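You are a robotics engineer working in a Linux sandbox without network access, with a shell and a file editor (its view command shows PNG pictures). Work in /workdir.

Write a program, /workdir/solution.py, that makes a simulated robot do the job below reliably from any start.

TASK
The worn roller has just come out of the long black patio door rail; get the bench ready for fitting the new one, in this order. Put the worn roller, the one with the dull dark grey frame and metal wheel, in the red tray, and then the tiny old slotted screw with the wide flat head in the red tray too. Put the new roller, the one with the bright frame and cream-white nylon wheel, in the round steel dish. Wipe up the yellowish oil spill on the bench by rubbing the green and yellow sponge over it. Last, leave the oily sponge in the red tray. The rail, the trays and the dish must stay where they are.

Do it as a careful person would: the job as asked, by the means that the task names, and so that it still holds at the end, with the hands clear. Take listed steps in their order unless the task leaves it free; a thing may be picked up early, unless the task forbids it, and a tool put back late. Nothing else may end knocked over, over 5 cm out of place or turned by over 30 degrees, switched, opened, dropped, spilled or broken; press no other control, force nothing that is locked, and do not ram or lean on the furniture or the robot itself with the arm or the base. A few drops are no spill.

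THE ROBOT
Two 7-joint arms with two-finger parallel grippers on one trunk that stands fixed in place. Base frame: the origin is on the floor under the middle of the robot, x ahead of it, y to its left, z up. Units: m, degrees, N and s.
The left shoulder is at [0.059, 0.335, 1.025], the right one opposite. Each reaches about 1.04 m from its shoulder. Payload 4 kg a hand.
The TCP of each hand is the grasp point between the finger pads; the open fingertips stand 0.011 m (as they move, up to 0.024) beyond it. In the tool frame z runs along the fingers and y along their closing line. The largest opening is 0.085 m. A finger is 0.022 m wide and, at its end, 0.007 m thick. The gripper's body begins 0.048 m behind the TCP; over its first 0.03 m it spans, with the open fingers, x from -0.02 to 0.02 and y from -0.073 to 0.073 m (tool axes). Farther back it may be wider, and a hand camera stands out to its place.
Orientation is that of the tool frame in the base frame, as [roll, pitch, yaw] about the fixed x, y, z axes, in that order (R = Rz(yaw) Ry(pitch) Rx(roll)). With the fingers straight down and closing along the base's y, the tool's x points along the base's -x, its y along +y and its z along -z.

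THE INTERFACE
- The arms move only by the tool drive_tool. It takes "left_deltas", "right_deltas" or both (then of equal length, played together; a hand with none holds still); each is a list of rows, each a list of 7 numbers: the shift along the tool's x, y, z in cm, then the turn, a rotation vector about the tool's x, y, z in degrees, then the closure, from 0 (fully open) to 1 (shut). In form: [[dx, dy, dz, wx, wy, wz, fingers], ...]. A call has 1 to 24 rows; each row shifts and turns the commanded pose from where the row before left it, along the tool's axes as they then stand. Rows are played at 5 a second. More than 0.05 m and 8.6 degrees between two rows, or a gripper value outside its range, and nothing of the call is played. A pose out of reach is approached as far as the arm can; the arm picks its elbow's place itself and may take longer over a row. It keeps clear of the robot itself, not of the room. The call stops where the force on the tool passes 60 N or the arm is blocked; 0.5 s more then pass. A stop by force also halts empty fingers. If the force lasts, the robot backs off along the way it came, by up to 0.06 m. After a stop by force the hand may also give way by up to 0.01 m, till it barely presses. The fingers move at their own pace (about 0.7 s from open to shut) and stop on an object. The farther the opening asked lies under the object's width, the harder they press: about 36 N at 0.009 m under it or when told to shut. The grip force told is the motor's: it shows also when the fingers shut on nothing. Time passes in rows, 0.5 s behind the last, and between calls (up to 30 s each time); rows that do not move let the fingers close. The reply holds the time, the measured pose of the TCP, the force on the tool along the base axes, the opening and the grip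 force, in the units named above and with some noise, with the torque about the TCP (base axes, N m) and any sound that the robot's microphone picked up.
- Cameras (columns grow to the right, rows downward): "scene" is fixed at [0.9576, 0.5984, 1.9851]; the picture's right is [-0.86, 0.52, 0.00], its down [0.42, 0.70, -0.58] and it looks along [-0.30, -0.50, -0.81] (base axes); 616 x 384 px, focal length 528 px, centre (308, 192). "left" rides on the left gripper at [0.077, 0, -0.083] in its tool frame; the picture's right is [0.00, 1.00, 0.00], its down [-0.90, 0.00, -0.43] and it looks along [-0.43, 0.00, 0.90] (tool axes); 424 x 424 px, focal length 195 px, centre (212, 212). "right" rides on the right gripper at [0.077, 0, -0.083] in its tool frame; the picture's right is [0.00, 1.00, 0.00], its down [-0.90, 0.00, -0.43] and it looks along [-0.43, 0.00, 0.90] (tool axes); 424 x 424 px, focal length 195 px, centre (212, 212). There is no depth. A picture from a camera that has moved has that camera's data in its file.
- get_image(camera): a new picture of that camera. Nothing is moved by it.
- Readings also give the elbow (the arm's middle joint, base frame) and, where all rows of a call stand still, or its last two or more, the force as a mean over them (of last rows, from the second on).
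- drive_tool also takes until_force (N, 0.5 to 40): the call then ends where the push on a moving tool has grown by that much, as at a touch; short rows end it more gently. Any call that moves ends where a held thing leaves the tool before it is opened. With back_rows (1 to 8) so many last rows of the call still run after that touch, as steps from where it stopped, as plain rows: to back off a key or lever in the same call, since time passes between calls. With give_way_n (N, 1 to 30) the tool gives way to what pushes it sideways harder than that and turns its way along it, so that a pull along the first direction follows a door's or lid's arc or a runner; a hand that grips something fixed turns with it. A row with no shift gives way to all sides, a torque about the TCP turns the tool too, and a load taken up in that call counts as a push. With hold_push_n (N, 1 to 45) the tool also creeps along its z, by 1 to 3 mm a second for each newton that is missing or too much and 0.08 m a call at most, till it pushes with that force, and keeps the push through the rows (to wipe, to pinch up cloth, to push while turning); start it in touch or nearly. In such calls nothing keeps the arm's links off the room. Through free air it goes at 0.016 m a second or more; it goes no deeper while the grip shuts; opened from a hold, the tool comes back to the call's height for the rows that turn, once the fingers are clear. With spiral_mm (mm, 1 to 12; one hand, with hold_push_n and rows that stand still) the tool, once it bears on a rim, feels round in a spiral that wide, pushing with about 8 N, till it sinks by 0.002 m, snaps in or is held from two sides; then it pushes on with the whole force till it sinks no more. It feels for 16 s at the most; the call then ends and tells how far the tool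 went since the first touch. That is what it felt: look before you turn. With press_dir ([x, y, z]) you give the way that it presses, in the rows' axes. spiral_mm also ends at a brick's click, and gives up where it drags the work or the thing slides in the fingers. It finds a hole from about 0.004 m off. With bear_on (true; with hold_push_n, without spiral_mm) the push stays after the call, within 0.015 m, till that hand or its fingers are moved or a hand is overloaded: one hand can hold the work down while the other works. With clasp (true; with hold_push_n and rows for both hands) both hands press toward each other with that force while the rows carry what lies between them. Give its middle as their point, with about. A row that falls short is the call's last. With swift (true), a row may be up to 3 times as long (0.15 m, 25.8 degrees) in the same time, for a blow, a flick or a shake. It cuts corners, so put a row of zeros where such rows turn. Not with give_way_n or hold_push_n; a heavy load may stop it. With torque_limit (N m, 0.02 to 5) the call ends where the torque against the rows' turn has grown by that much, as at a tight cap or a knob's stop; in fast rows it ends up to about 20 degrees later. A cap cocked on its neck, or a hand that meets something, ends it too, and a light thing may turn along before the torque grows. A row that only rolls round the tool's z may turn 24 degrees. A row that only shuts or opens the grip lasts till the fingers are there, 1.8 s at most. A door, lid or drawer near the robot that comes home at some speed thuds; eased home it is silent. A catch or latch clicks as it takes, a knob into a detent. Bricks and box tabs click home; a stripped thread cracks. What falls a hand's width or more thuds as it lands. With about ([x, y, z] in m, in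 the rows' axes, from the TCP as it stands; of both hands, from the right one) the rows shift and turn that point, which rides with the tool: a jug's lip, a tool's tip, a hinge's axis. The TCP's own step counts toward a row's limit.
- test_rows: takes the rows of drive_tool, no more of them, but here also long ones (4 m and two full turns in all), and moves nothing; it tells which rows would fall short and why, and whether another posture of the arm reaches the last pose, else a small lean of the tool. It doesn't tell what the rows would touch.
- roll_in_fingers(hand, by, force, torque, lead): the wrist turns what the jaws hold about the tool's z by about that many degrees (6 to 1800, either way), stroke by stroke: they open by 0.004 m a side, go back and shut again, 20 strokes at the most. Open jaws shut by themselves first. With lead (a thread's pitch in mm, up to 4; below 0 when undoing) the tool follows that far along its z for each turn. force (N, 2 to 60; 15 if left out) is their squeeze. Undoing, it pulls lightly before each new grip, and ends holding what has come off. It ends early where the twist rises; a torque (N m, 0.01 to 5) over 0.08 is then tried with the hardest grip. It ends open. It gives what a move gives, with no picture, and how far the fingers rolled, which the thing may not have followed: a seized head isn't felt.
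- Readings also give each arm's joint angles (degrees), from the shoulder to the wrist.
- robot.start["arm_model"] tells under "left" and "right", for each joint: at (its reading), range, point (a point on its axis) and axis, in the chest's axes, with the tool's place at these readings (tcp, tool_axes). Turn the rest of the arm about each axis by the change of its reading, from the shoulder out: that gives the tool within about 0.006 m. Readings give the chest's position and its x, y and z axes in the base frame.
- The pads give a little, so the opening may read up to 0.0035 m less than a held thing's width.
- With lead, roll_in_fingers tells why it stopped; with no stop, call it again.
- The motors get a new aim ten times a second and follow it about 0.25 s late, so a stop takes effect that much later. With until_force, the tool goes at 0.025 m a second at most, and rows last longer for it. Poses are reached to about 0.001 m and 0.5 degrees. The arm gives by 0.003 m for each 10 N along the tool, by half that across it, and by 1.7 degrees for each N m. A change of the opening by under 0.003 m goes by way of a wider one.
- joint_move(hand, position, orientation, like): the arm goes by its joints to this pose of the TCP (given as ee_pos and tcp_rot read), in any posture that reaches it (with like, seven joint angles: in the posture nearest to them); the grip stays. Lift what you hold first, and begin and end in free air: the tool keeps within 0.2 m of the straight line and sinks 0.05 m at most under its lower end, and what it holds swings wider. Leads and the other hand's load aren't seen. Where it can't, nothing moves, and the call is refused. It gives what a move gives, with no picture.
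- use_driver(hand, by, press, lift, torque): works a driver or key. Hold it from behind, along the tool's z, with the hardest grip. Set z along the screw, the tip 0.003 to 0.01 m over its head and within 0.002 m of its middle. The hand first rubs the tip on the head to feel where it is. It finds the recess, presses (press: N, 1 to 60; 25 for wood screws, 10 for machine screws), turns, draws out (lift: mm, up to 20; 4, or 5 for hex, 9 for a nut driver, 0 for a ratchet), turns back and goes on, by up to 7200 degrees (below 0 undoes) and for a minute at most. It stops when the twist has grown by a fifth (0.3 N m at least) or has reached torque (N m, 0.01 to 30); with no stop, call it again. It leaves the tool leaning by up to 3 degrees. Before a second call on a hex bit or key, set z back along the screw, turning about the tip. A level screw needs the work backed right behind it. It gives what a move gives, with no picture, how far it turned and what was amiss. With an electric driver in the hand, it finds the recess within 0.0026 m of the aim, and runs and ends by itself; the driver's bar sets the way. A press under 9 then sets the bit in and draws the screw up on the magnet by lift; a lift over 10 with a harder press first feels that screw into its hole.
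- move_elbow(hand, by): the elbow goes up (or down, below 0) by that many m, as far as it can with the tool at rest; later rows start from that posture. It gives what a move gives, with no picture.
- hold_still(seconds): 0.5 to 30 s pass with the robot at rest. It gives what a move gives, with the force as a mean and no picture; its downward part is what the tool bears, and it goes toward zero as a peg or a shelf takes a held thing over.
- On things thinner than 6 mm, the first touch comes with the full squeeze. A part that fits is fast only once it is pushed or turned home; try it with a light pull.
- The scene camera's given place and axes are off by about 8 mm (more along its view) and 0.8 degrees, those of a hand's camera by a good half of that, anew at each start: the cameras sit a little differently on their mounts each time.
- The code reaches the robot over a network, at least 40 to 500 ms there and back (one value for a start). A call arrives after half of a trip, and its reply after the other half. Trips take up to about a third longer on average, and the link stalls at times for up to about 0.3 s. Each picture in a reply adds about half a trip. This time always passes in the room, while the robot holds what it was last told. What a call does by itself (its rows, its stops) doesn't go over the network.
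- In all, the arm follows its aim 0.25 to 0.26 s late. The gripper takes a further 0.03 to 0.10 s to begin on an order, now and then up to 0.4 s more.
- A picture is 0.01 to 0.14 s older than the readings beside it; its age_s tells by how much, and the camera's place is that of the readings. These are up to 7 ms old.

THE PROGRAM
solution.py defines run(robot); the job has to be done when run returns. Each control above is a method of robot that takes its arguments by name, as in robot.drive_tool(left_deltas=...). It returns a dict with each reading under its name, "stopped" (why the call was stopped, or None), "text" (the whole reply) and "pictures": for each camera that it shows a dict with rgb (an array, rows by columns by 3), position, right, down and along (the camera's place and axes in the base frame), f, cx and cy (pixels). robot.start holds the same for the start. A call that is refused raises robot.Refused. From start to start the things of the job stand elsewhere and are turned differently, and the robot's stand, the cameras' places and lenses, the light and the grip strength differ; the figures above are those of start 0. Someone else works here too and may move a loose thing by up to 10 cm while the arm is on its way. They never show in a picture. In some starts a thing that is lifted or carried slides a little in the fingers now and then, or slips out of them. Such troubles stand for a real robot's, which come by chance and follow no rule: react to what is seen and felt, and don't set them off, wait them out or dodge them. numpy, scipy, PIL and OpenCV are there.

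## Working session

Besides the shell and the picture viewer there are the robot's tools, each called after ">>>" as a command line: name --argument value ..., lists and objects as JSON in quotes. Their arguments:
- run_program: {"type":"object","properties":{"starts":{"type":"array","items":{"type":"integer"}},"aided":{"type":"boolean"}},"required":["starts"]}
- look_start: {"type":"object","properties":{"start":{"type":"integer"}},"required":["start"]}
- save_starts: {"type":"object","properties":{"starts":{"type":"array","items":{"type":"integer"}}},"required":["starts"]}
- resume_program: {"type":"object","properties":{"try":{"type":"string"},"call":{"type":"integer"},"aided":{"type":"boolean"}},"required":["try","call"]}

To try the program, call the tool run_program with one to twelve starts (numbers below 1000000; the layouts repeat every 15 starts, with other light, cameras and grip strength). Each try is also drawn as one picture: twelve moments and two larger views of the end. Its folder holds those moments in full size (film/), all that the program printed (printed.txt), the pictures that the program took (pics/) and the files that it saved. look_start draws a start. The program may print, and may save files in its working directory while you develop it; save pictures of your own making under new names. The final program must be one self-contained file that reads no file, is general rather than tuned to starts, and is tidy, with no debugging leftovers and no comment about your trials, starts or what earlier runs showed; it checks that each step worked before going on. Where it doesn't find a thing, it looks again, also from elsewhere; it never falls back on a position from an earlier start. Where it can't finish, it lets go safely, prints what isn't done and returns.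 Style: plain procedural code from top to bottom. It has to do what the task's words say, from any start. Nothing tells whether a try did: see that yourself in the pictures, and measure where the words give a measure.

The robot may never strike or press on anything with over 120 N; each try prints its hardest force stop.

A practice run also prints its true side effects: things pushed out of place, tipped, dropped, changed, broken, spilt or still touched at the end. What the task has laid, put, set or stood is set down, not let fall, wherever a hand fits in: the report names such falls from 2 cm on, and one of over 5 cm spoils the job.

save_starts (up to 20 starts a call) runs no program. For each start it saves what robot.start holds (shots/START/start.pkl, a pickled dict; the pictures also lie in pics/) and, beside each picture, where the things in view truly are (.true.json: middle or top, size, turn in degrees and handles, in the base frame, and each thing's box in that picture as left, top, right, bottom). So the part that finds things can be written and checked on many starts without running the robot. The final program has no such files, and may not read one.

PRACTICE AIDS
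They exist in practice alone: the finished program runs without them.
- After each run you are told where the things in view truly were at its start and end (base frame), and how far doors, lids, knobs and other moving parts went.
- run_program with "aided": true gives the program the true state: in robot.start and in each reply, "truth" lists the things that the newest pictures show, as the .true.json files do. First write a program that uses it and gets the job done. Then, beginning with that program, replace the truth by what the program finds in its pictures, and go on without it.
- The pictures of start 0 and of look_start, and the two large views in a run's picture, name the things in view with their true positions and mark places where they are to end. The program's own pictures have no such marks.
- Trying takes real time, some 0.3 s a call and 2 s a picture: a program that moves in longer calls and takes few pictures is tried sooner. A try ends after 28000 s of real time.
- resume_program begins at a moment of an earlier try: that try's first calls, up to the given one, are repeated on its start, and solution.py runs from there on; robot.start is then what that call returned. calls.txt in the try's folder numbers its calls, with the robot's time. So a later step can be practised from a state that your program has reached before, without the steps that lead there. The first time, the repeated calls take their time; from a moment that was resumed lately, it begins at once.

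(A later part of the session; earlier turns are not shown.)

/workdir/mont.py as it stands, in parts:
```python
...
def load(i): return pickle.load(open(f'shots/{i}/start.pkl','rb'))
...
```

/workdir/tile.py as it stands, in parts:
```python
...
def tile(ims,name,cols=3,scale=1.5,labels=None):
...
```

View /workdir/v/a.png

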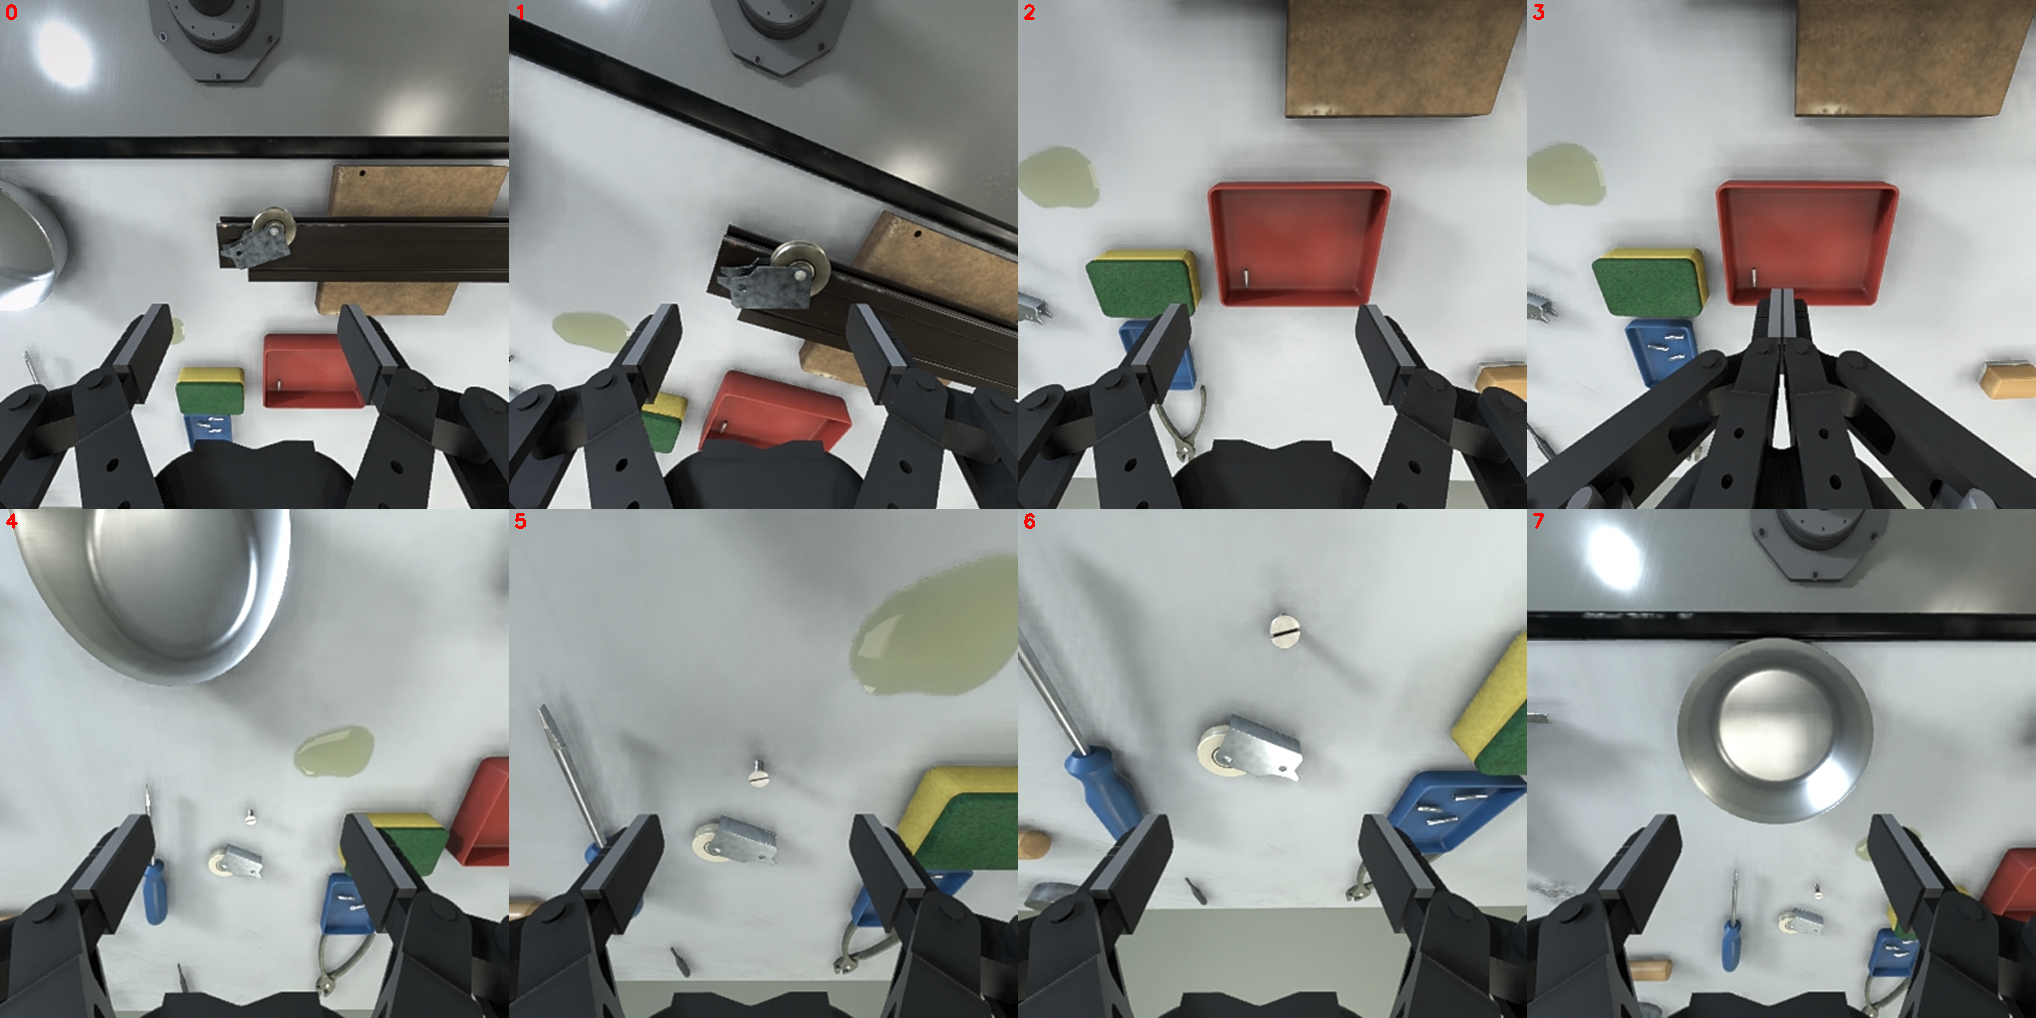

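View /workdir/v/b.png

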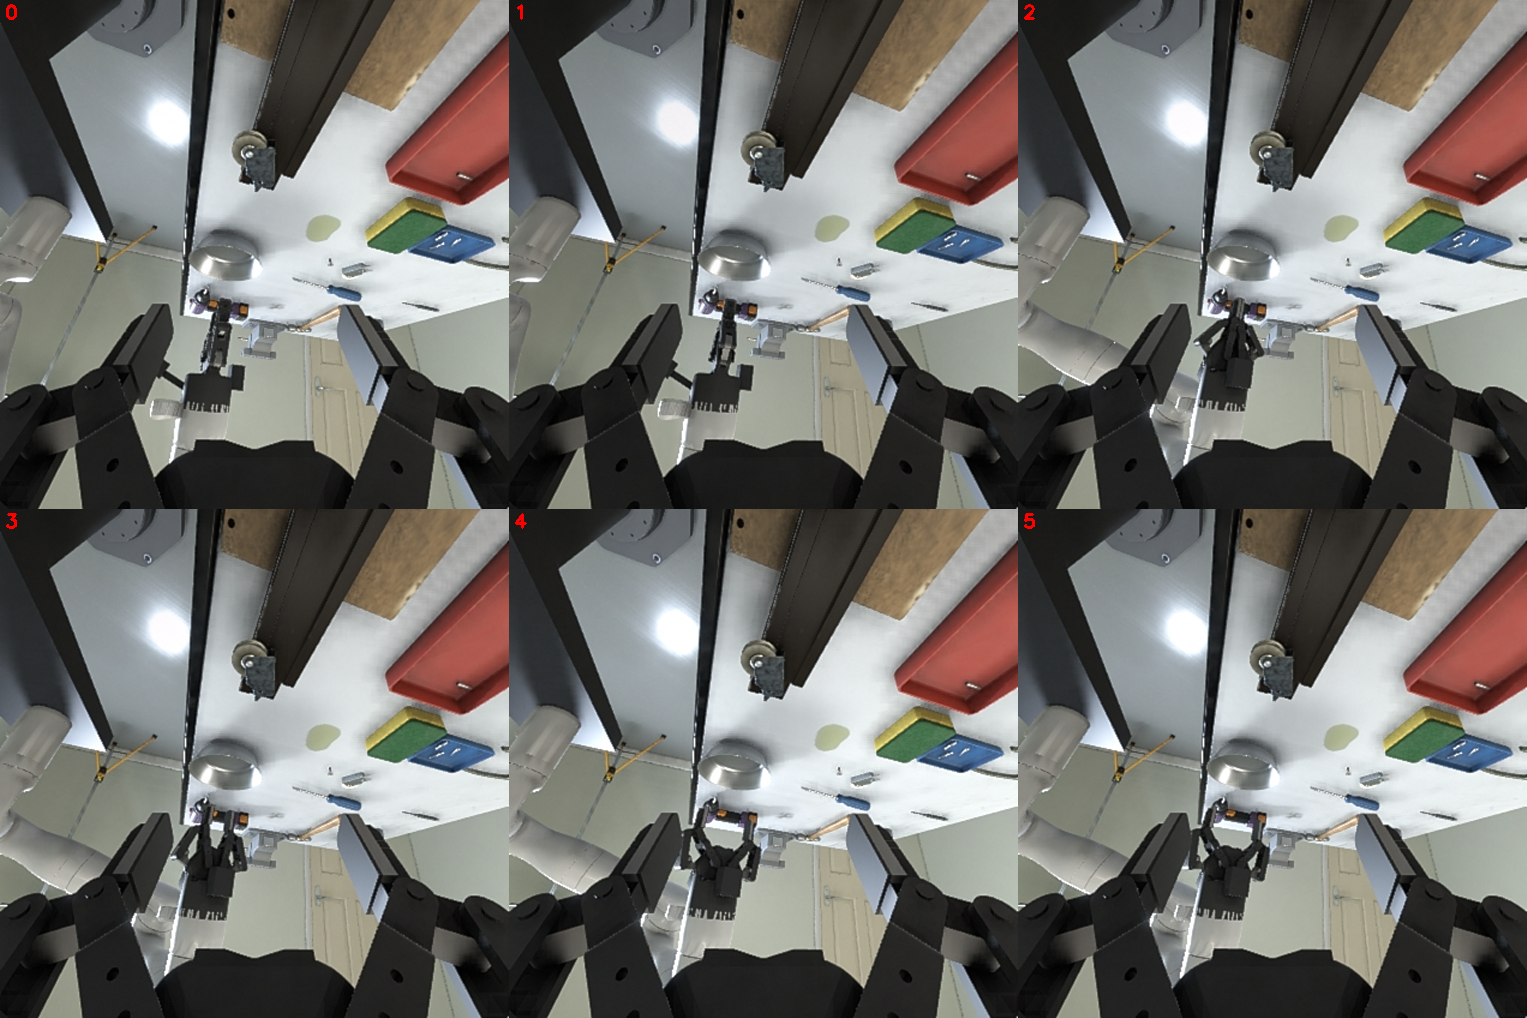

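```bash
cd /workdir; cat > solution.py <<'E'
import numpy as np, pickle, time, os
from scipy.spatial.transform import Rotation as Rot
S={}
SH={'left':np.array([0.059,0.335,1.025]),'right':np.array([0.059,-0.335,1.025])}
FLIP=np.diag([1.,-1,-1])
def wrap(a): return (a+180)%360-180
def frame(h,p=0,r=0):
    return Rot.from_euler('z',h,degrees=True).as_matrix()@FLIP@Rot.from_euler('YX',[p,r],degrees=True).as_matrix()
def angles(R):
    h,p,r=Rot.from_matrix(R@FLIP).as_euler('ZYX',degrees=True); return np.array([h,-p,r])
def pose(h):
    r=S['r']; return np.array(r[h+'_ee_pos']), Rot.from_euler('xyz',r[h+'_tcp_rot'],degrees=True).as_matrix()
def az(h,p): d=p[:2]-SH[h][:2]; return np.degrees(np.arctan2(d[1],d[0]))
def reach(h,p,R): return np.linalg.norm(p-0.3095*R[:,2]-SH[h])<0.725
def go(robot,h,p,a,g=0,**k):
    p=np.array(p,float); a=np.array(list(a)+[0]*(3-len(a)),float)
    p0,R0=pose(h); a0=angles(R0)
    a0[0]=az(h,p0)+wrap(a0[0]-az(h,p0)); a[0]=az(h,p)+wrap(a[0]-az(h,p))
    n=int(max(1,np.ceil(np.linalg.norm(p-p0)/0.04),np.ceil(np.abs(a-a0).sum()/8)))
    rs=[];q,Q=p0,R0
    for i in range(1,n+1):
        q1,Q1=p0+(p-p0)*i/n,frame(*(a0+(a-a0)*i/n))
        rs.append([float(x) for x in [*(Q.T@(q1-q)*100),*Rot.from_matrix(Q.T@Q1).as_rotvec(degrees=True),g]]); q,Q=q1,Q1
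    rs.append([0,0,0,0,0,0,g])
    for i in range(0,len(rs),24):
        S['r']=robot.drive_tool(**{h+'_deltas':rs[i:i+24]},**k)
    rep(h,p,frame(*a),'go %d'%len(rs))
def rep(h,p,R,s):
    q,Q=pose(h); r=S['r']
    print(s,h,np.round(p,3),'err',np.round((q-p)*1000,1),np.round(np.degrees(Rot.from_matrix(R.T@Q).as_rotvec()),2),r['stopped'],r['time'],r[h+'_joint angles'],file=F)
log=[];T={}
def pic(robot,c,tag):
    r=robot.get_image(camera=c); v=r['pictures'][c]; v['cam']=c; v['tag']=tag; v['truth']=r['truth']; log.append(v)
    for t in r['truth']: T[t['name']]=t
def park(robot,h):
    p=SH[h]+[0.30,0.12 if h=='left' else -0.12,0.14]; go(robot,h,p,[az(h,p),0])
def over(robot,h,c,turn,tag,p0=5):
    for k in np.arange(0,1,0.02):
        cc=c+(np.append(SH[h][:2],c[2])-c)*k
        for pitch in range(p0,45,5):
            R=frame(az(h,cc)+turn,pitch); p=cc-R@[0.077,0,-0.083]
            if reach(h,p,R):
                go(robot,h,p,[az(h,cc)+turn,pitch]); pic(robot,h,tag); return
def close(robot,h,name):
    if name not in T: print('no',name); return
    for turn,d in((-35,0.11),(25,0.06)):
        c=np.array(T[name]['centre'])
        for pitch in range(0,66,5):
            tt=turn if pitch<35 else turn/4
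            R=frame(az(h,c)+tt,pitch); p=c-R[:,2]*d; p[2]=max(p[2],0.94)
            if reach(h,p,R):
                q=pose(h)[0]
                if d>0.1 and q[2]<0.96: go(robot,h,q-pose(h)[1][:,2]*0.05,angles(pose(h)[1]))
                go(robot,h,p,[az(h,c)+tt,pitch]); pic(robot,h,name); break
def run(robot):
    global F
    F=open('moves.txt','w')
    S['r']=robot.start; log.clear(); T.clear()
    for c,v in robot.start['pictures'].items(): v['cam']=c; v['tag']='start'; v['truth']=robot.start['truth']; log.append(v)
    for t in robot.start['truth']: T[t['name']]=t
    t=T['red scrap tray']; a=np.radians(t['yaw']+90); u=np.array([np.cos(a),np.sin(a),0]); v=np.array([-u[1],u[0],0])
    c=np.array(t['centre'])-0.05*u-0.22*v; c[2]=1.13
    park(robot,'left'); park(robot,'right'); pic(robot,'scene','parked')
    for du,dv,turn,p0 in((-0.22,-0.27,-50,5),(0,-0.3,50,5),(0.18,-0.27,0,30),(0.15,-0.06,-20,20),(-0.05,-0.08,-70,0),(-0.22,-0.06,20,25)):
        over(robot,'right',c+du*u+dv*v,turn,'survey',p0)
    names=['old slotted screw','new nylon roller','sponge','worn door roller']
    near=lambda n:min(SH,key=lambda h:np.linalg.norm(SH[h]-T[n]['centre']))
    done=[]
    for n in names:
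        if n in T and near(n)=='right': close(robot,'right',n); done.append(n)
    q,Q=pose('right'); go(robot,'right',q-Q[:,2]*0.08,angles(Q)); park(robot,'right')
    for du,dv,turn,p0 in((-0.22,0.24,50,5),(0,0.26,-50,5),(0.18,0.24,0,30),(0.15,0.04,20,20),(-0.05,0.06,70,0),(-0.22,0.06,-20,25)):
        over(robot,'left',c+du*u+dv*v,turn,'survey',p0)
    p,R=pose('left')
    for i in range(2): S['r']=robot.hold_still(seconds=0.5); rep('left',p,R,'hold')
    for i in range(2): S['r']=robot.drive_tool(left_deltas=[[0]*7]); rep('left',p,R,'zero')
    for n in names:
        if n not in done: close(robot,'left',n)
    pickle.dump(log,open('log.pkl','wb')); F.close()
E
```

```text
(no output)
```

>>> run_program --starts '[13]' --aided true

```text
start 13: the program ran to its end; ended at 76 s after 48 calls; force stops 0; side effects: sponge was laid on the spill, not wiped over it; picture: runs/003_start13/film.png
truly, at the start (base frame, m): worn door roller middle [0.468, 0.083, 0.918], turned -70.0 degrees; red scrap tray middle [0.68, 0.17, 0.875], turned -90.0 degrees; new nylon roller middle [0.766, -0.104, 0.867], turned 102.0 degrees; parts dish middle [0.482, -0.257, 0.882], turned -159.0 degrees; sponge middle [0.83, 0.163, 0.876]; worn wheel at the rail's vice end middle [0.452, 0.099, 0.918], turned to 0.0 degrees (shut 0.0, open 360.0); deck board offcut middle [0.488, 0.234, 0.872], turned -90.0 degrees; driver chuck middle [0.453, -0.429, 0.885], turned to -0.0 degrees (shut 0.0, open 360.0); torque collar middle [0.451, -0.456, 0.885], turned to 80.0 degrees (shut 0.0, open 240.0); driver trigger middle [0.489, -0.494, 0.885], slid to -0.0 (shut 0.0, open 0.008); direction switch middle [0.419, -0.506, 0.885], slid to 0.014 (shut 0.0, open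 0.014); cordless driver middle [0.499, -0.52, 0.885], turned 86.0 degrees; orange front battery latch middle [0.593, -0.498, 0.885], turned to -0.0 degrees (shut 0.0, open 7.0); nylon roller wheel middle [0.78, -0.123, 0.867], turned to -0.0 degrees (shut 0.0, open 360.0)
truly, at the end (base frame, m): worn door roller middle [0.468, 0.083, 0.918], turned -70.0 degrees; red scrap tray middle [0.68, 0.17, 0.875], turned -90.0 degrees; new nylon roller middle [0.766, -0.104, 0.867], turned 102.0 degrees; parts dish middle [0.482, -0.257, 0.882], turned -159.0 degrees; sponge middle [0.83, 0.163, 0.876]; worn wheel at the rail's vice end middle [0.452, 0.099, 0.918], turned to 0.0 degrees (shut 0.0, open 360.0); deck board offcut middle [0.488, 0.234, 0.872], turned -90.0 degrees; direction switch middle [0.419, -0.506, 0.885], slid to 0.014 (shut 0.0, open 0.014); torque collar middle [0.451, -0.456, 0.885], turned to 80.0 degrees (shut 0.0, open 240.0); driver chuck middle [0.453, -0.429, 0.885], turned to -0.0 degrees (shut 0.0, open 360.0); cordless driver middle [0.499, -0.52, 0.885], turned 86.0 degrees; driver trigger middle [0.489, -0.494, 0.885], slid to -0.0 (shut 0.0, open 0.008); new hollow rivet middle [0.806, 0.018, 0.866], turned -172.0 degrees; orange front battery latch middle [0.593, -0.498, 0.885], turned to -0.0 degrees (shut 0.0, open 7.0); orange-latched battery middle [0.583, -0.526, 0.885], turned 86.0 degrees; new hollow rivet middle [0.823, -0.005, 0.866], turned 166.0 degrees
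truly, parts that move: worn wheel at the rail's vice end turns from 0 (shut) to 360 (open) degrees: 0 at the start, 0 to 0 on the way, 0 at the end; driver chuck turns from 0 (shut) to 360 (open) degrees: -0 at the start, -0 to -0 on the way, -0 at the end; torque collar turns from 0 (shut) to 240 (open) degrees: 80 at the start, 80 to 80 on the way, 80 at the end; driver trigger slides from 0 (shut) to 8 (open) mm: -0 at the start, -0 to -0 on the way, -0 at the end; direction switch slides from 0 (shut) to 14 (open) mm: 14 at the start, 14 to 14 on the way, 14 at the end; orange front battery latch turns from 0 (shut) to 7 (open) degrees: -0 at the start, -0 to -0 on the way, -0 at the end; nylon roller wheel turns from 0 (shut) to 360 (open) degrees: -0 at the start, -0 to -0 on the way, -0 at the end; pliers handle turns from 0 (shut) to 26 (open) degrees: 11 at the start, 11 to 11 on the way, 11 at the end
no old slotted screw
```

```bash
cd /workdir; cat runs/003_start13/moves.txt; python3 -c "
import pickle;from tile import *
L=pickle.load(open('runs/003_start13/log.pkl','rb'))
tile([v['rgb'] for v in L if v['tag']=='survey'],'a',4,1.15)
"
```

```text
go 27 left [0.359 0.455 1.165] err [ 0.1 -0.9 -2.1] [-0.  -0.1 -0.2] None 6.6 [-3.5, 1.1, 20.0, 84.1, -0.4, 95.0, 1.4]
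go 27 right [ 0.359 -0.455  1.165] err [ 0.6  0.1 -1. ] [ 0.1 -0.2  0.2] None 13.1 [-22.8, 1.7, 0.1, 83.1, -0.1, 95.4, 0.9]
go 7 right [ 0.363 -0.269  1.041] err [-1.1  1.2 -2.4] [ 0.14  0.3  -0.45] None 15.2 [-4.6, 0.0, -20.6, 108.4, 5.1, 69.2, -64.8]
go 13 right [ 0.584 -0.402  1.041] err [-1.2 -0.9  1.7] [ 0.08 -0.2   0.19] None 18.5 [-25.8, 31.6, -28.0, 68.2, 10.6, 80.4, 48.7]
go 11 right [ 0.785 -0.321  1.02 ] err [ 1.7 -0.2 -1.2] [ 0.23  0.2  -0.05] None 21.4 [-5.1, 39.5, -11.2, 63.1, 9.6, 48.0, -4.9]
go 7 right [ 0.736 -0.108  1.026] err [-2.  -1.5  1.3] [-0.24 -0.2   0.12] None 23.6 [19.2, 45.5, -6.4, 45.1, 13.9, 72.1, -28.1]
go 10 right [ 0.529 -0.072  1.047] err [ 2.3 -0.6 -0.2] [ 0.4   0.1  -0.12] None 26.3 [28.3, 31.8, -0.4, 63.0, 0.2, 84.8, -77.0]
go 17 right [ 0.389 -0.138  1.022] err [-0.8  2.  -0.3] [-0.11 -0.3   0.24] None 30.4 [9.9, -1.8, -9.7, 118.7, -19.6, 43.6, 44.7]
go 11 right [ 0.739 -0.096  0.973] err [ 0.   0.1 -0.6] [ 0.1  -0.1  -0.01] None 33.4 [26.6, 54.0, 12.9, 36.3, -1.7, 78.3, -36.8]
go 10 right [ 0.758 -0.111  0.94 ] err [0.7 0.7 1.2] [ 0.12 -0.1  -0.1 ] None 36.1 [14.8, 62.3, -3.1, 23.1, -1.8, 85.8, 27.1]
go 4 right [ 0.749 -0.12   1.02 ] err [-0.5  0.1 -1.4] [-0.12  0.2   0.1 ] None 37.6 [14.8, 65.4, -2.8, 1.6, -2.1, 104.0, 26.6]
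go 15 right [ 0.359 -0.455  1.165] err [ 2.9 -2.7  3.7] [ 0.1 -0.  -0.2] None 41.7 [-3.1, 1.6, 21.1, 82.5, -0.6, 96.0, 2.5]
go 10 left [0.348 0.158 1.041] err [ 0.1  2.4 -0.6] [-0.12  0.1   0.25] None 44.4 [22.4, 3.3, -12.7, 104.7, 5.6, 69.7, -64.1]
go 13 left [0.598 0.272 1.041] err [-2.8 -0.4  0.8] [ 0.02 -0.3  -0.25] None 47.6 [-4.8, 31.4, -15.9, 66.2, 4.5, 80.6, 52.8]
go 11 left [0.785 0.195 1.02 ] err [ 0.9 -1.2  1.2] [-0.09  0.   -0.02] None 50.5 [10.0, 40.8, -0.7, 59.2, 0.1, 50.1, 0.5]
go 7 left [ 0.736 -0.006  1.026] err [1.2 0.5 3.5] [-0.01 -0.1   0.03] None 52.5 [30.4, 56.1, 5.3, 22.6, 3.1, 82.9, -22.5]
go 9 left [ 0.519 -0.037  1.047] err [ 0.6 -0.3 -0.7] [-0.2   0.2  -0.06] None 54.9 [42.2, 40.4, 8.9, 47.8, -5.7, 91.9, -73.6]
go 17 left [0.394 0.041 1.022] err [-2.1 -0.3 -3.2] [0.06 0.1  0.09] None 59.0 [14.6, 6.7, -19.5, 111.0, -14.7, 41.4, 38.5]
hold left [0.392 0.041 1.019] err [ 0.1 -0.1 -0.2] [-0.06 -0.   -0.09] None 60.1 [14.6, 6.8, -19.5, 110.9, -14.7, 41.5, 38.5]
hold left [0.392 0.041 1.019] err [ 0.1 -0.1 -0.1] [-0.06 -0.   -0.09] None 61.2 [14.6, 6.8, -19.5, 110.9, -14.7, 41.5, 38.5]
zero left [0.392 0.041 1.019] err [ 0.1 -0.1 -0.1] [-0.06 -0.   -0.09] None 62.1 [14.6, 6.8, -19.5, 110.9, -14.7, 41.5, 38.5]
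zero left [0.392 0.041 1.019] err [ 0.1 -0.1 -0.1] [-0.06 -0.   -0.09] None 63.0 [14.6, 6.8, -19.5, 110.9, -14.7, 41.5, 38.5]
go 13 left [0.805 0.191 0.979] err [ 3.2 -0.2  0.1] [-0.31 -0.2   0.02] None 66.4 [4.1, 61.8, -5.9, 19.9, -8.0, 83.7, 41.3]
go 9 left [0.81  0.159 0.94 ] err [-2.3 -0.6 -0.7] [-0.    0.3  -0.26] None 68.8 [20.7, 58.2, 14.6, 35.2, -3.5, 69.1, -26.8]
go 3 left [0.791 0.154 0.986] err [-1.8  1.   0.4] [-0.03 -0.    0.09] None 70.1 [21.6, 54.0, 14.7, 35.5, -3.0, 73.1, -26.9]
go 14 left [0.468 0.083 1.028] err [1.3 1.3 0.7] [-0.    0.1   0.36] None 73.4 [24.3, 24.4, -10.0, 78.9, 4.1, 76.9, 32.7]
go 9 left [0.468 0.083 0.978] err [ 1.  -0.7 -0.5] [-0.1  -0.2  -0.34] None 75.9 [32.8, 26.2, 2.9, 85.3, -1.5, 68.7, -23.4]
```

View /workdir/v/a.png

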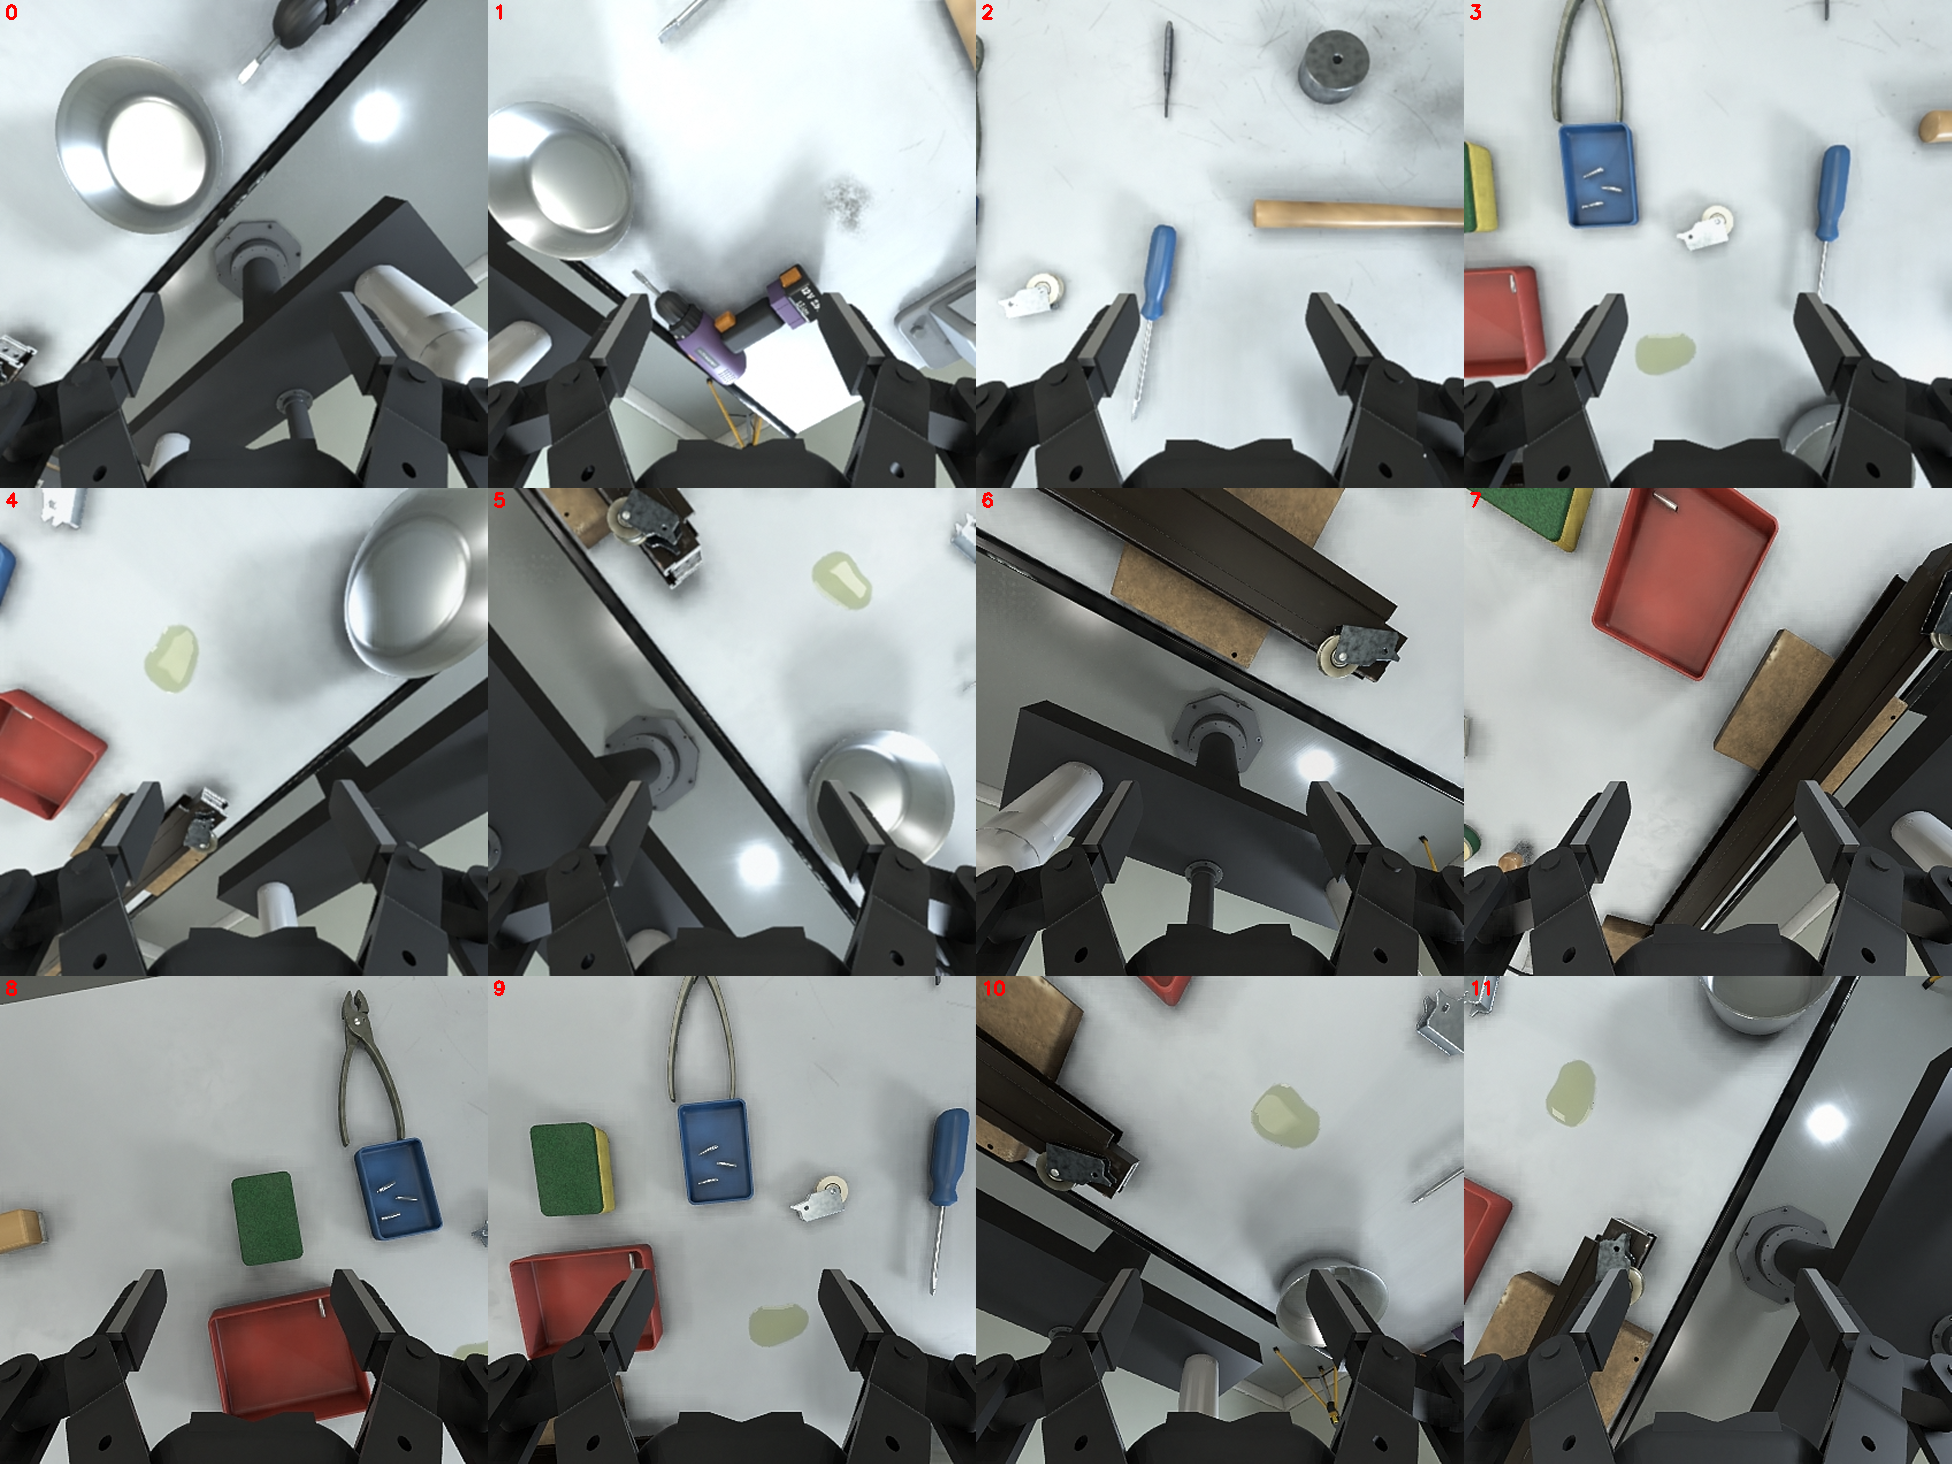

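>>> save_starts --starts '[28,43,58,73,88,103,21,36,51,23,38,25,40,26,41,32,47,24,29,22]'

```text
shots/28: start.pkl, pics/000_scene.true.json, pics/000_right.true.json, pics/000_left.true.json
shots/43: start.pkl, pics/000_scene.true.json, pics/000_right.true.json, pics/000_left.true.json
shots/58: start.pkl, pics/000_scene.true.json, pics/000_right.true.json, pics/000_left.true.json
shots/73: start.pkl, pics/000_scene.true.json, pics/000_right.true.json, pics/000_left.true.json
shots/88: start.pkl, pics/000_scene.true.json, pics/000_right.true.json, pics/000_left.true.json
shots/103: start.pkl, pics/000_scene.true.json, pics/000_right.true.json, pics/000_left.true.json
shots/21: start.pkl, pics/000_scene.true.json, pics/000_right.true.json, pics/000_left.true.json
shots/36: start.pkl, pics/000_scene.true.json, pics/000_right.true.json, pics/000_left.true.json
shots/51: start.pkl, pics/000_scene.true.json, pics/000_right.true.json, pics/000_left.true.json
shots/23: start.pkl, pics/000_scene.true.json, pics/000_right.true.json, pics/000_left.true.json
shots/38: start.pkl, pics/000_scene.true.json, pics/000_right.true.json, pics/000_left.true.json
shots/25: start.pkl, pics/000_scene.true.json, pics/000_right.true.json, pics/000_left.true.json
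shots/40: start.pkl, pics/000_scene.true.json, pics/000_right.true.json, pics/000_left.true.json
shots/26: start.pkl, pics/000_scene.true.json, pics/000_right.true.json, pics/000_left.true.json
shots/41: start.pkl, pics/000_scene.true.json, pics/000_right.true.json, pics/000_left.true.json
shots/32: start.pkl, pics/000_scene.true.json, pics/000_right.true.json, pics/000_left.true.json
shots/47: start.pkl, pics/000_scene.true.json, pics/000_right.true.json, pics/000_left.true.json
shots/24: start.pkl, pics/000_scene.true.json, pics/000_right.true.json, pics/000_left.true.json
shots/29: start.pkl, pics/000_scene.true.json, pics/000_right.true.json, pics/000_left.true.json
shots/22: start.pkl, pics/000_scene.true.json, pics/000_right.true.json, pics/000_left.true.json
```

```bash
cd /workdir; python3 -c "
import json,glob,os
for L in range(15):
    for i in sorted(map(int,os.listdir('shots'))):
        if i%15!=L: continue
        T={}
        for c in ['scene','left','right']:
            for t in json.load(open(f'shots/{i}/pics/000_{c}.true.json'))['things']: T[t['name']]=t
        if 'old slotted screw' in T: 
            s=T['old slotted screw'];w=T['worn door roller']['centre']; print(L,i,s['centre'],s['tilt'],'rel roller',round(s['centre'][0]-w[0],3),round(s['centre'][1]-w[1],3)); break
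    else: print(L,'none')
import pickle;from tile import *
tile([pickle.load(open(f'shots/{i}/start.pkl','rb'))['pictures']['scene']['rgb'] for i in (28,43,58,73,88,103)],'a',2,1.5)
"
```

```text
0 15 [0.737, -0.081, 0.868] 0 rel roller 0.219 -0.214
1 1 [0.319, 0.665, 0.868] 0 rel roller 0.012 0.17
2 none
3 3 [0.562, 0.016, 0.868] 0 rel roller 0.044 -0.067
4 4 [0.452, -0.176, 0.868] 0 rel roller -0.016 -0.259
5 5 [0.511, -0.137, 0.868] 0 rel roller -0.007 -0.22
6 21 [0.454, 0.097, 0.868] 0 rel roller -0.014 -0.036
7 7 [0.545, 0.039, 0.868] 0 rel roller 0.027 -0.044
8 23 [0.492, -0.033, 0.868] 0 rel roller -0.026 -0.216
9 9 [0.484, 0.103, 0.868] 0 rel roller -0.034 -0.03
10 25 [0.586, -0.149, 0.868] 0 rel roller 0.018 -0.232
11 26 [0.577, -0.126, 0.868] 0 rel roller 0.109 -0.209
12 12 [0.704, -0.109, 0.868] 0 rel roller 0.136 -0.242
13 none
14 14 [0.517, 0.036, 0.868] 0 rel roller -0.051 -0.097
```

View /workdir/v/a.png

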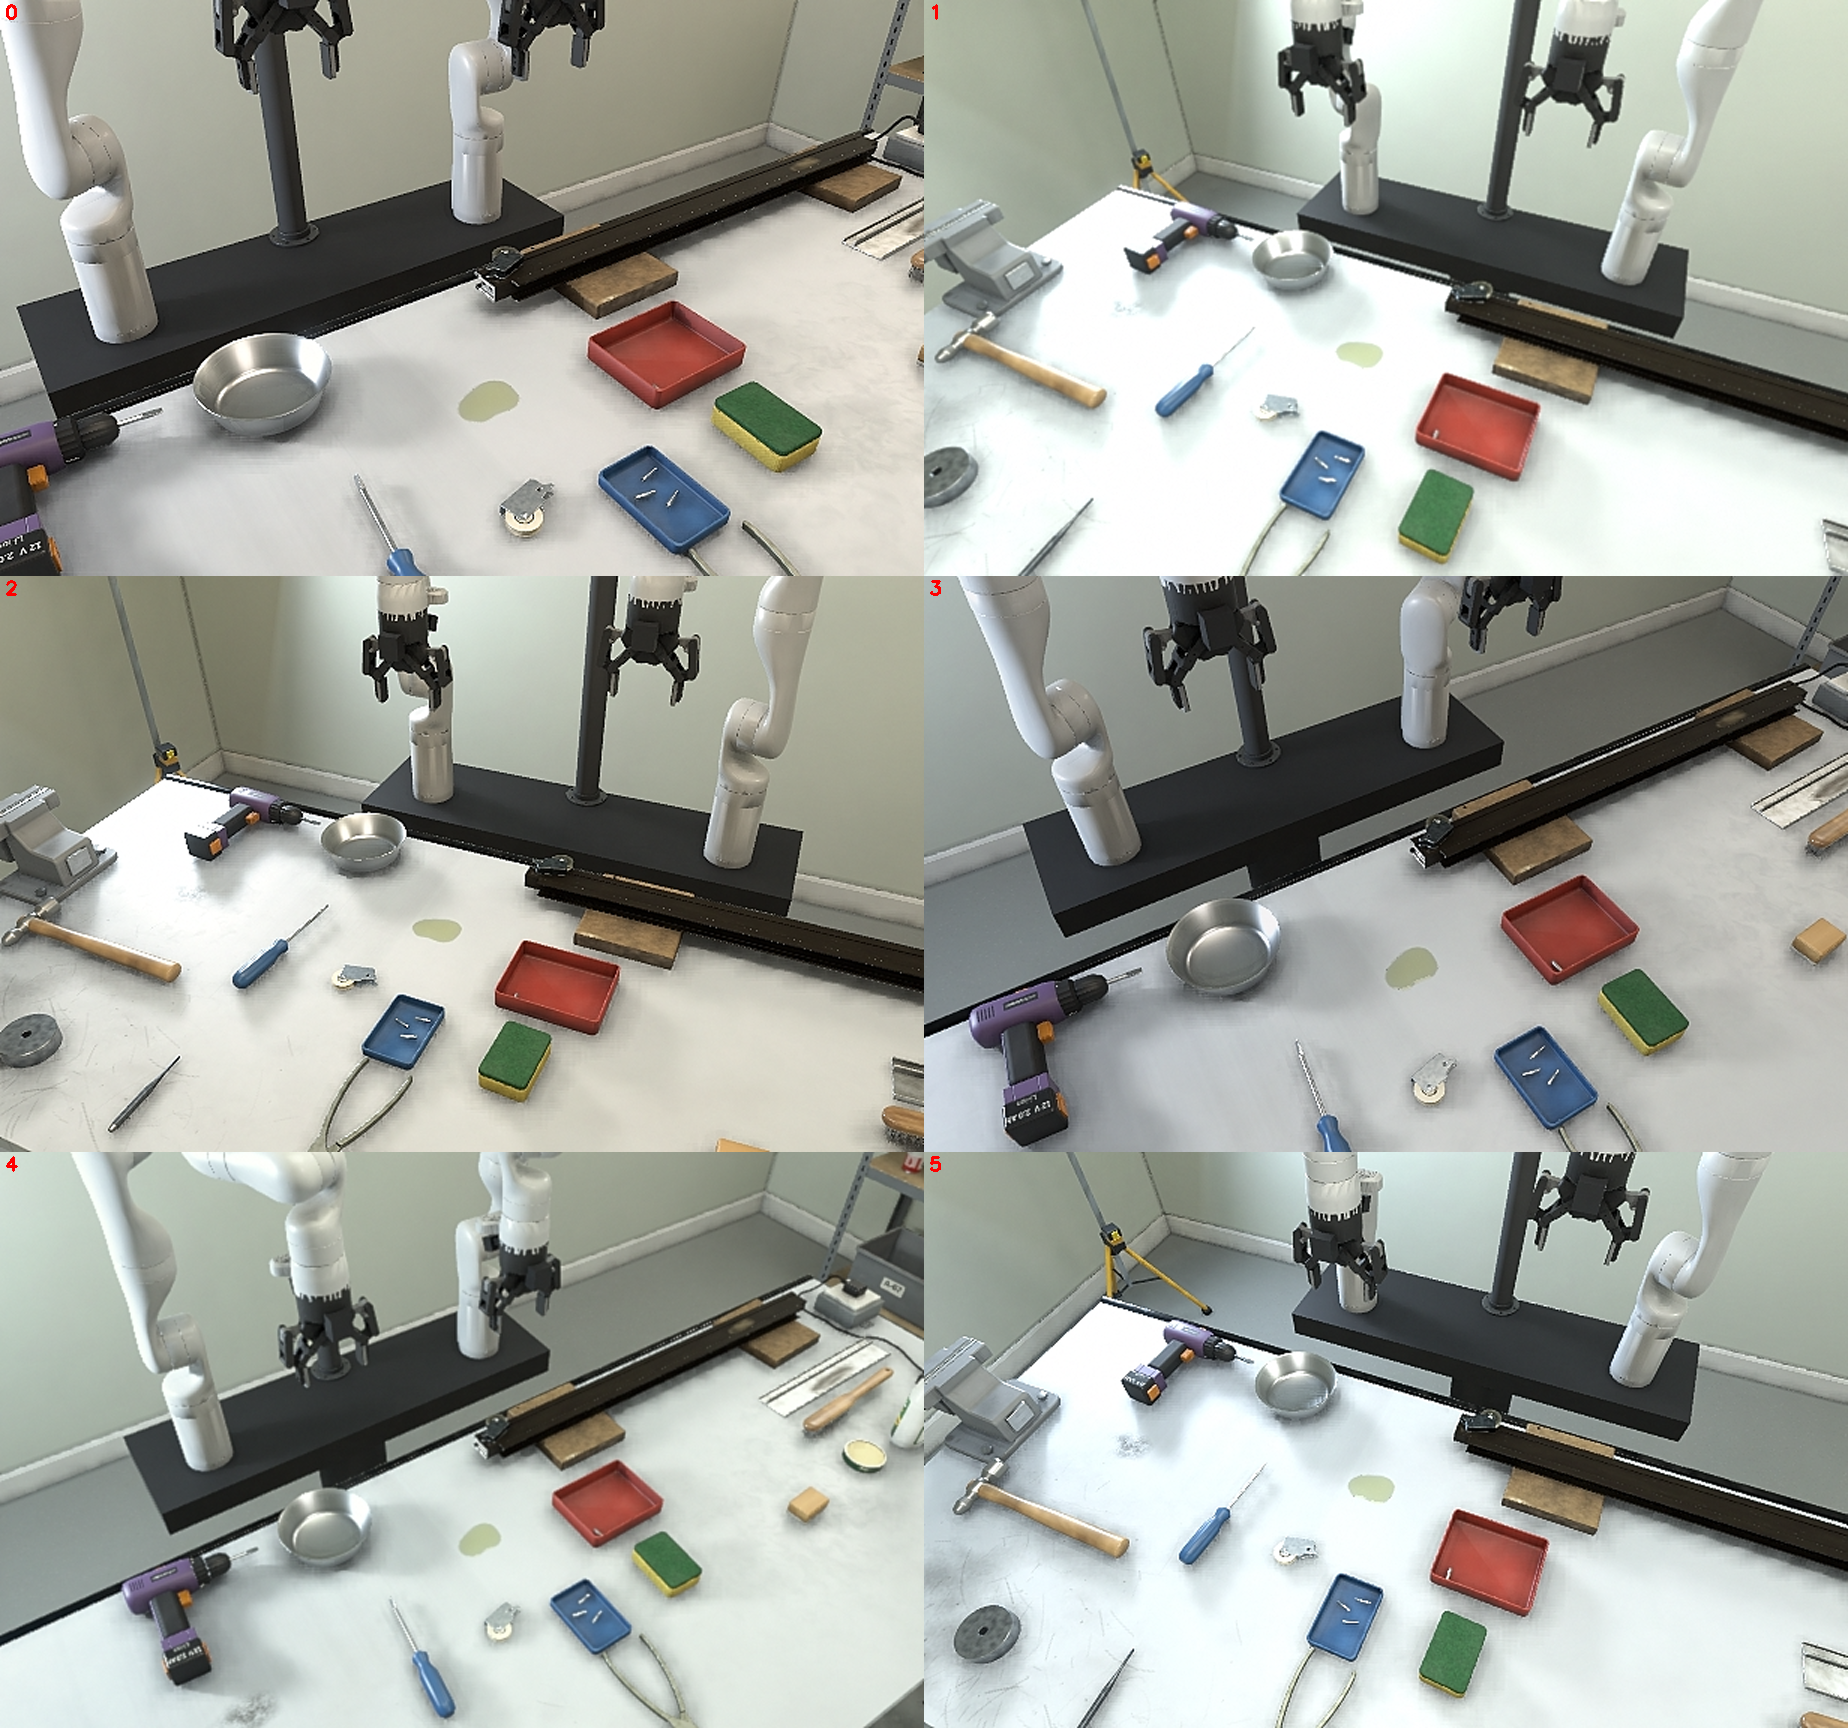

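```bash
cd /workdir; cp solution.py collect.py; python3 - <<'E'
s=open('collect.py').read()
i=s.index("    t=T['red scrap tray']; a=")
s=s[:i]+'''
    park(robot,'left'); park(robot,'right')
    w=np.array(T['worn door roller']['centre'])
    for h,d,a in(('left',[0.13,0.0,0],[0,-18]),('left',[0.10,-0.10,0],[-50,-20]),('left',[0.01,-0.13,0],[-90,-20]),('left',[-0.10,-0.06,0],[-150,-20])):
        p=w+d; p[2]=1.0; go(robot,h,p,a); p[2]=0.89; go(robot,h,p,a); pic(robot,h,'low'); p[2]=1.0; go(robot,h,p,a)
    print(T.get('old slotted screw'))
    pickle.dump(log,open('log.pkl','wb')); F.close()
'''
open('solution.py','w').write(s)
E
```

```text
(no output)
```

>>> run_program --starts '[13]' --aided true

```text
start 13: the program ran to its end; ended at 34 s after 20 calls; force stops 0; side effects: sponge was laid on the spill, not wiped over it; picture: runs/005_start13/film.png
truly, at the start (base frame, m): worn door roller middle [0.468, 0.083, 0.918], turned -70.0 degrees; red scrap tray middle [0.68, 0.17, 0.875], turned -90.0 degrees; new nylon roller middle [0.766, -0.104, 0.867], turned 102.0 degrees; parts dish middle [0.482, -0.257, 0.882], turned -159.0 degrees; sponge middle [0.83, 0.163, 0.876]; worn wheel at the rail's vice end middle [0.452, 0.099, 0.918], turned to 0.0 degrees (shut 0.0, open 360.0); deck board offcut middle [0.488, 0.234, 0.872], turned -90.0 degrees; driver chuck middle [0.453, -0.429, 0.885], turned to -0.0 degrees (shut 0.0, open 360.0); torque collar middle [0.451, -0.456, 0.885], turned to 80.0 degrees (shut 0.0, open 240.0); driver trigger middle [0.489, -0.494, 0.885], slid to -0.0 (shut 0.0, open 0.008); direction switch middle [0.419, -0.506, 0.885], slid to 0.014 (shut 0.0, open 0.014); cordless driver middle [0.499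, -0.52, 0.885], turned 86.0 degrees; orange front battery latch middle [0.593, -0.498, 0.885], turned to -0.0 degrees (shut 0.0, open 7.0); nylon roller wheel middle [0.78, -0.123, 0.867], turned to -0.0 degrees (shut 0.0, open 360.0)
truly, at the end (base frame, m): worn door roller middle [0.468, 0.083, 0.918], turned -70.0 degrees; red scrap tray middle [0.68, 0.17, 0.875], turned -90.0 degrees; old slotted screw middle [0.478, 0.104, 0.868], turned 134.0 degrees; new nylon roller middle [0.766, -0.104, 0.867], turned 102.0 degrees; parts dish middle [0.482, -0.257, 0.882], turned -159.0 degrees; sponge middle [0.83, 0.163, 0.876]; worn wheel at the rail's vice end middle [0.452, 0.099, 0.918], turned to 0.0 degrees (shut 0.0, open 360.0); deck board offcut middle [0.488, 0.234, 0.872], turned -90.0 degrees; direction switch middle [0.419, -0.506, 0.885], slid to 0.014 (shut 0.0, open 0.014); torque collar middle [0.451, -0.456, 0.885], turned to 80.0 degrees (shut 0.0, open 240.0); driver chuck middle [0.453, -0.429, 0.885], turned to -0.0 degrees (shut 0.0, open 360.0); cordless driver middle [0.499, -0.52, 0.885], turned 86.0 degrees; driver trigger middle [0.489, -0.494, 0.885], slid to -0.0 (shut 0.0, open 0.008); orange front battery latch middle [0.593, -0.498, 0.885], turned to -0.0 degrees (shut 0.0, open 7.0); orange-latched battery middle [0.583, -0.526, 0.885], turned 86.0 degrees
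truly, parts that move: worn wheel at the rail's vice end turns from 0 (shut) to 360 (open) degrees: 0 at the start, 0 to 0 on the way, 0 at the end; driver chuck turns from 0 (shut) to 360 (open) degrees: -0 at the start, -0 to -0 on the way, -0 at the end; torque collar turns from 0 (shut) to 240 (open) degrees: 80 at the start, 80 to 80 on the way, 80 at the end; driver trigger slides from 0 (shut) to 8 (open) mm: -0 at the start, -0 to -0 on the way, -0 at the end; direction switch slides from 0 (shut) to 14 (open) mm: 14 at the start, 14 to 14 on the way, 14 at the end; orange front battery latch turns from 0 (shut) to 7 (open) degrees: -0 at the start, -0 to -0 on the way, -0 at the end; nylon roller wheel turns from 0 (shut) to 360 (open) degrees: -0 at the start, -0 to -0 on the way, -0 at the end
{'name': 'old slotted screw', 'centre': [0.478, 0.104, 0.868], 'size': [0.012, 0.012, 0.016], 'yaw': 134.0, 'tilt': 0, 'foot_top_z': [0.86, 0.876]}
```

```bash
cd /workdir; cat runs/004_start13/moves.txt; python3 -c "
import pickle;from tile import *
L=pickle.load(open('runs/004_start13/log.pkl','rb'))
tile([v['rgb'] for v in L if v['tag']=='low'],'a',2,1.8)
"
```

```text
cat: runs/004_start13/moves.txt: No such file or directory
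Traceback (most recent call last):
  File "<string>", line 3, in <module>
    L=pickle.load(open('runs/004_start13/log.pkl','rb'))
                  ~~~~^^^^^^^^^^^^^^^^^^^^^^^^^^^^^^^^^
FileNotFoundError: [Errno 2] No such file or directory: 'runs/004_start13/log.pkl'
```

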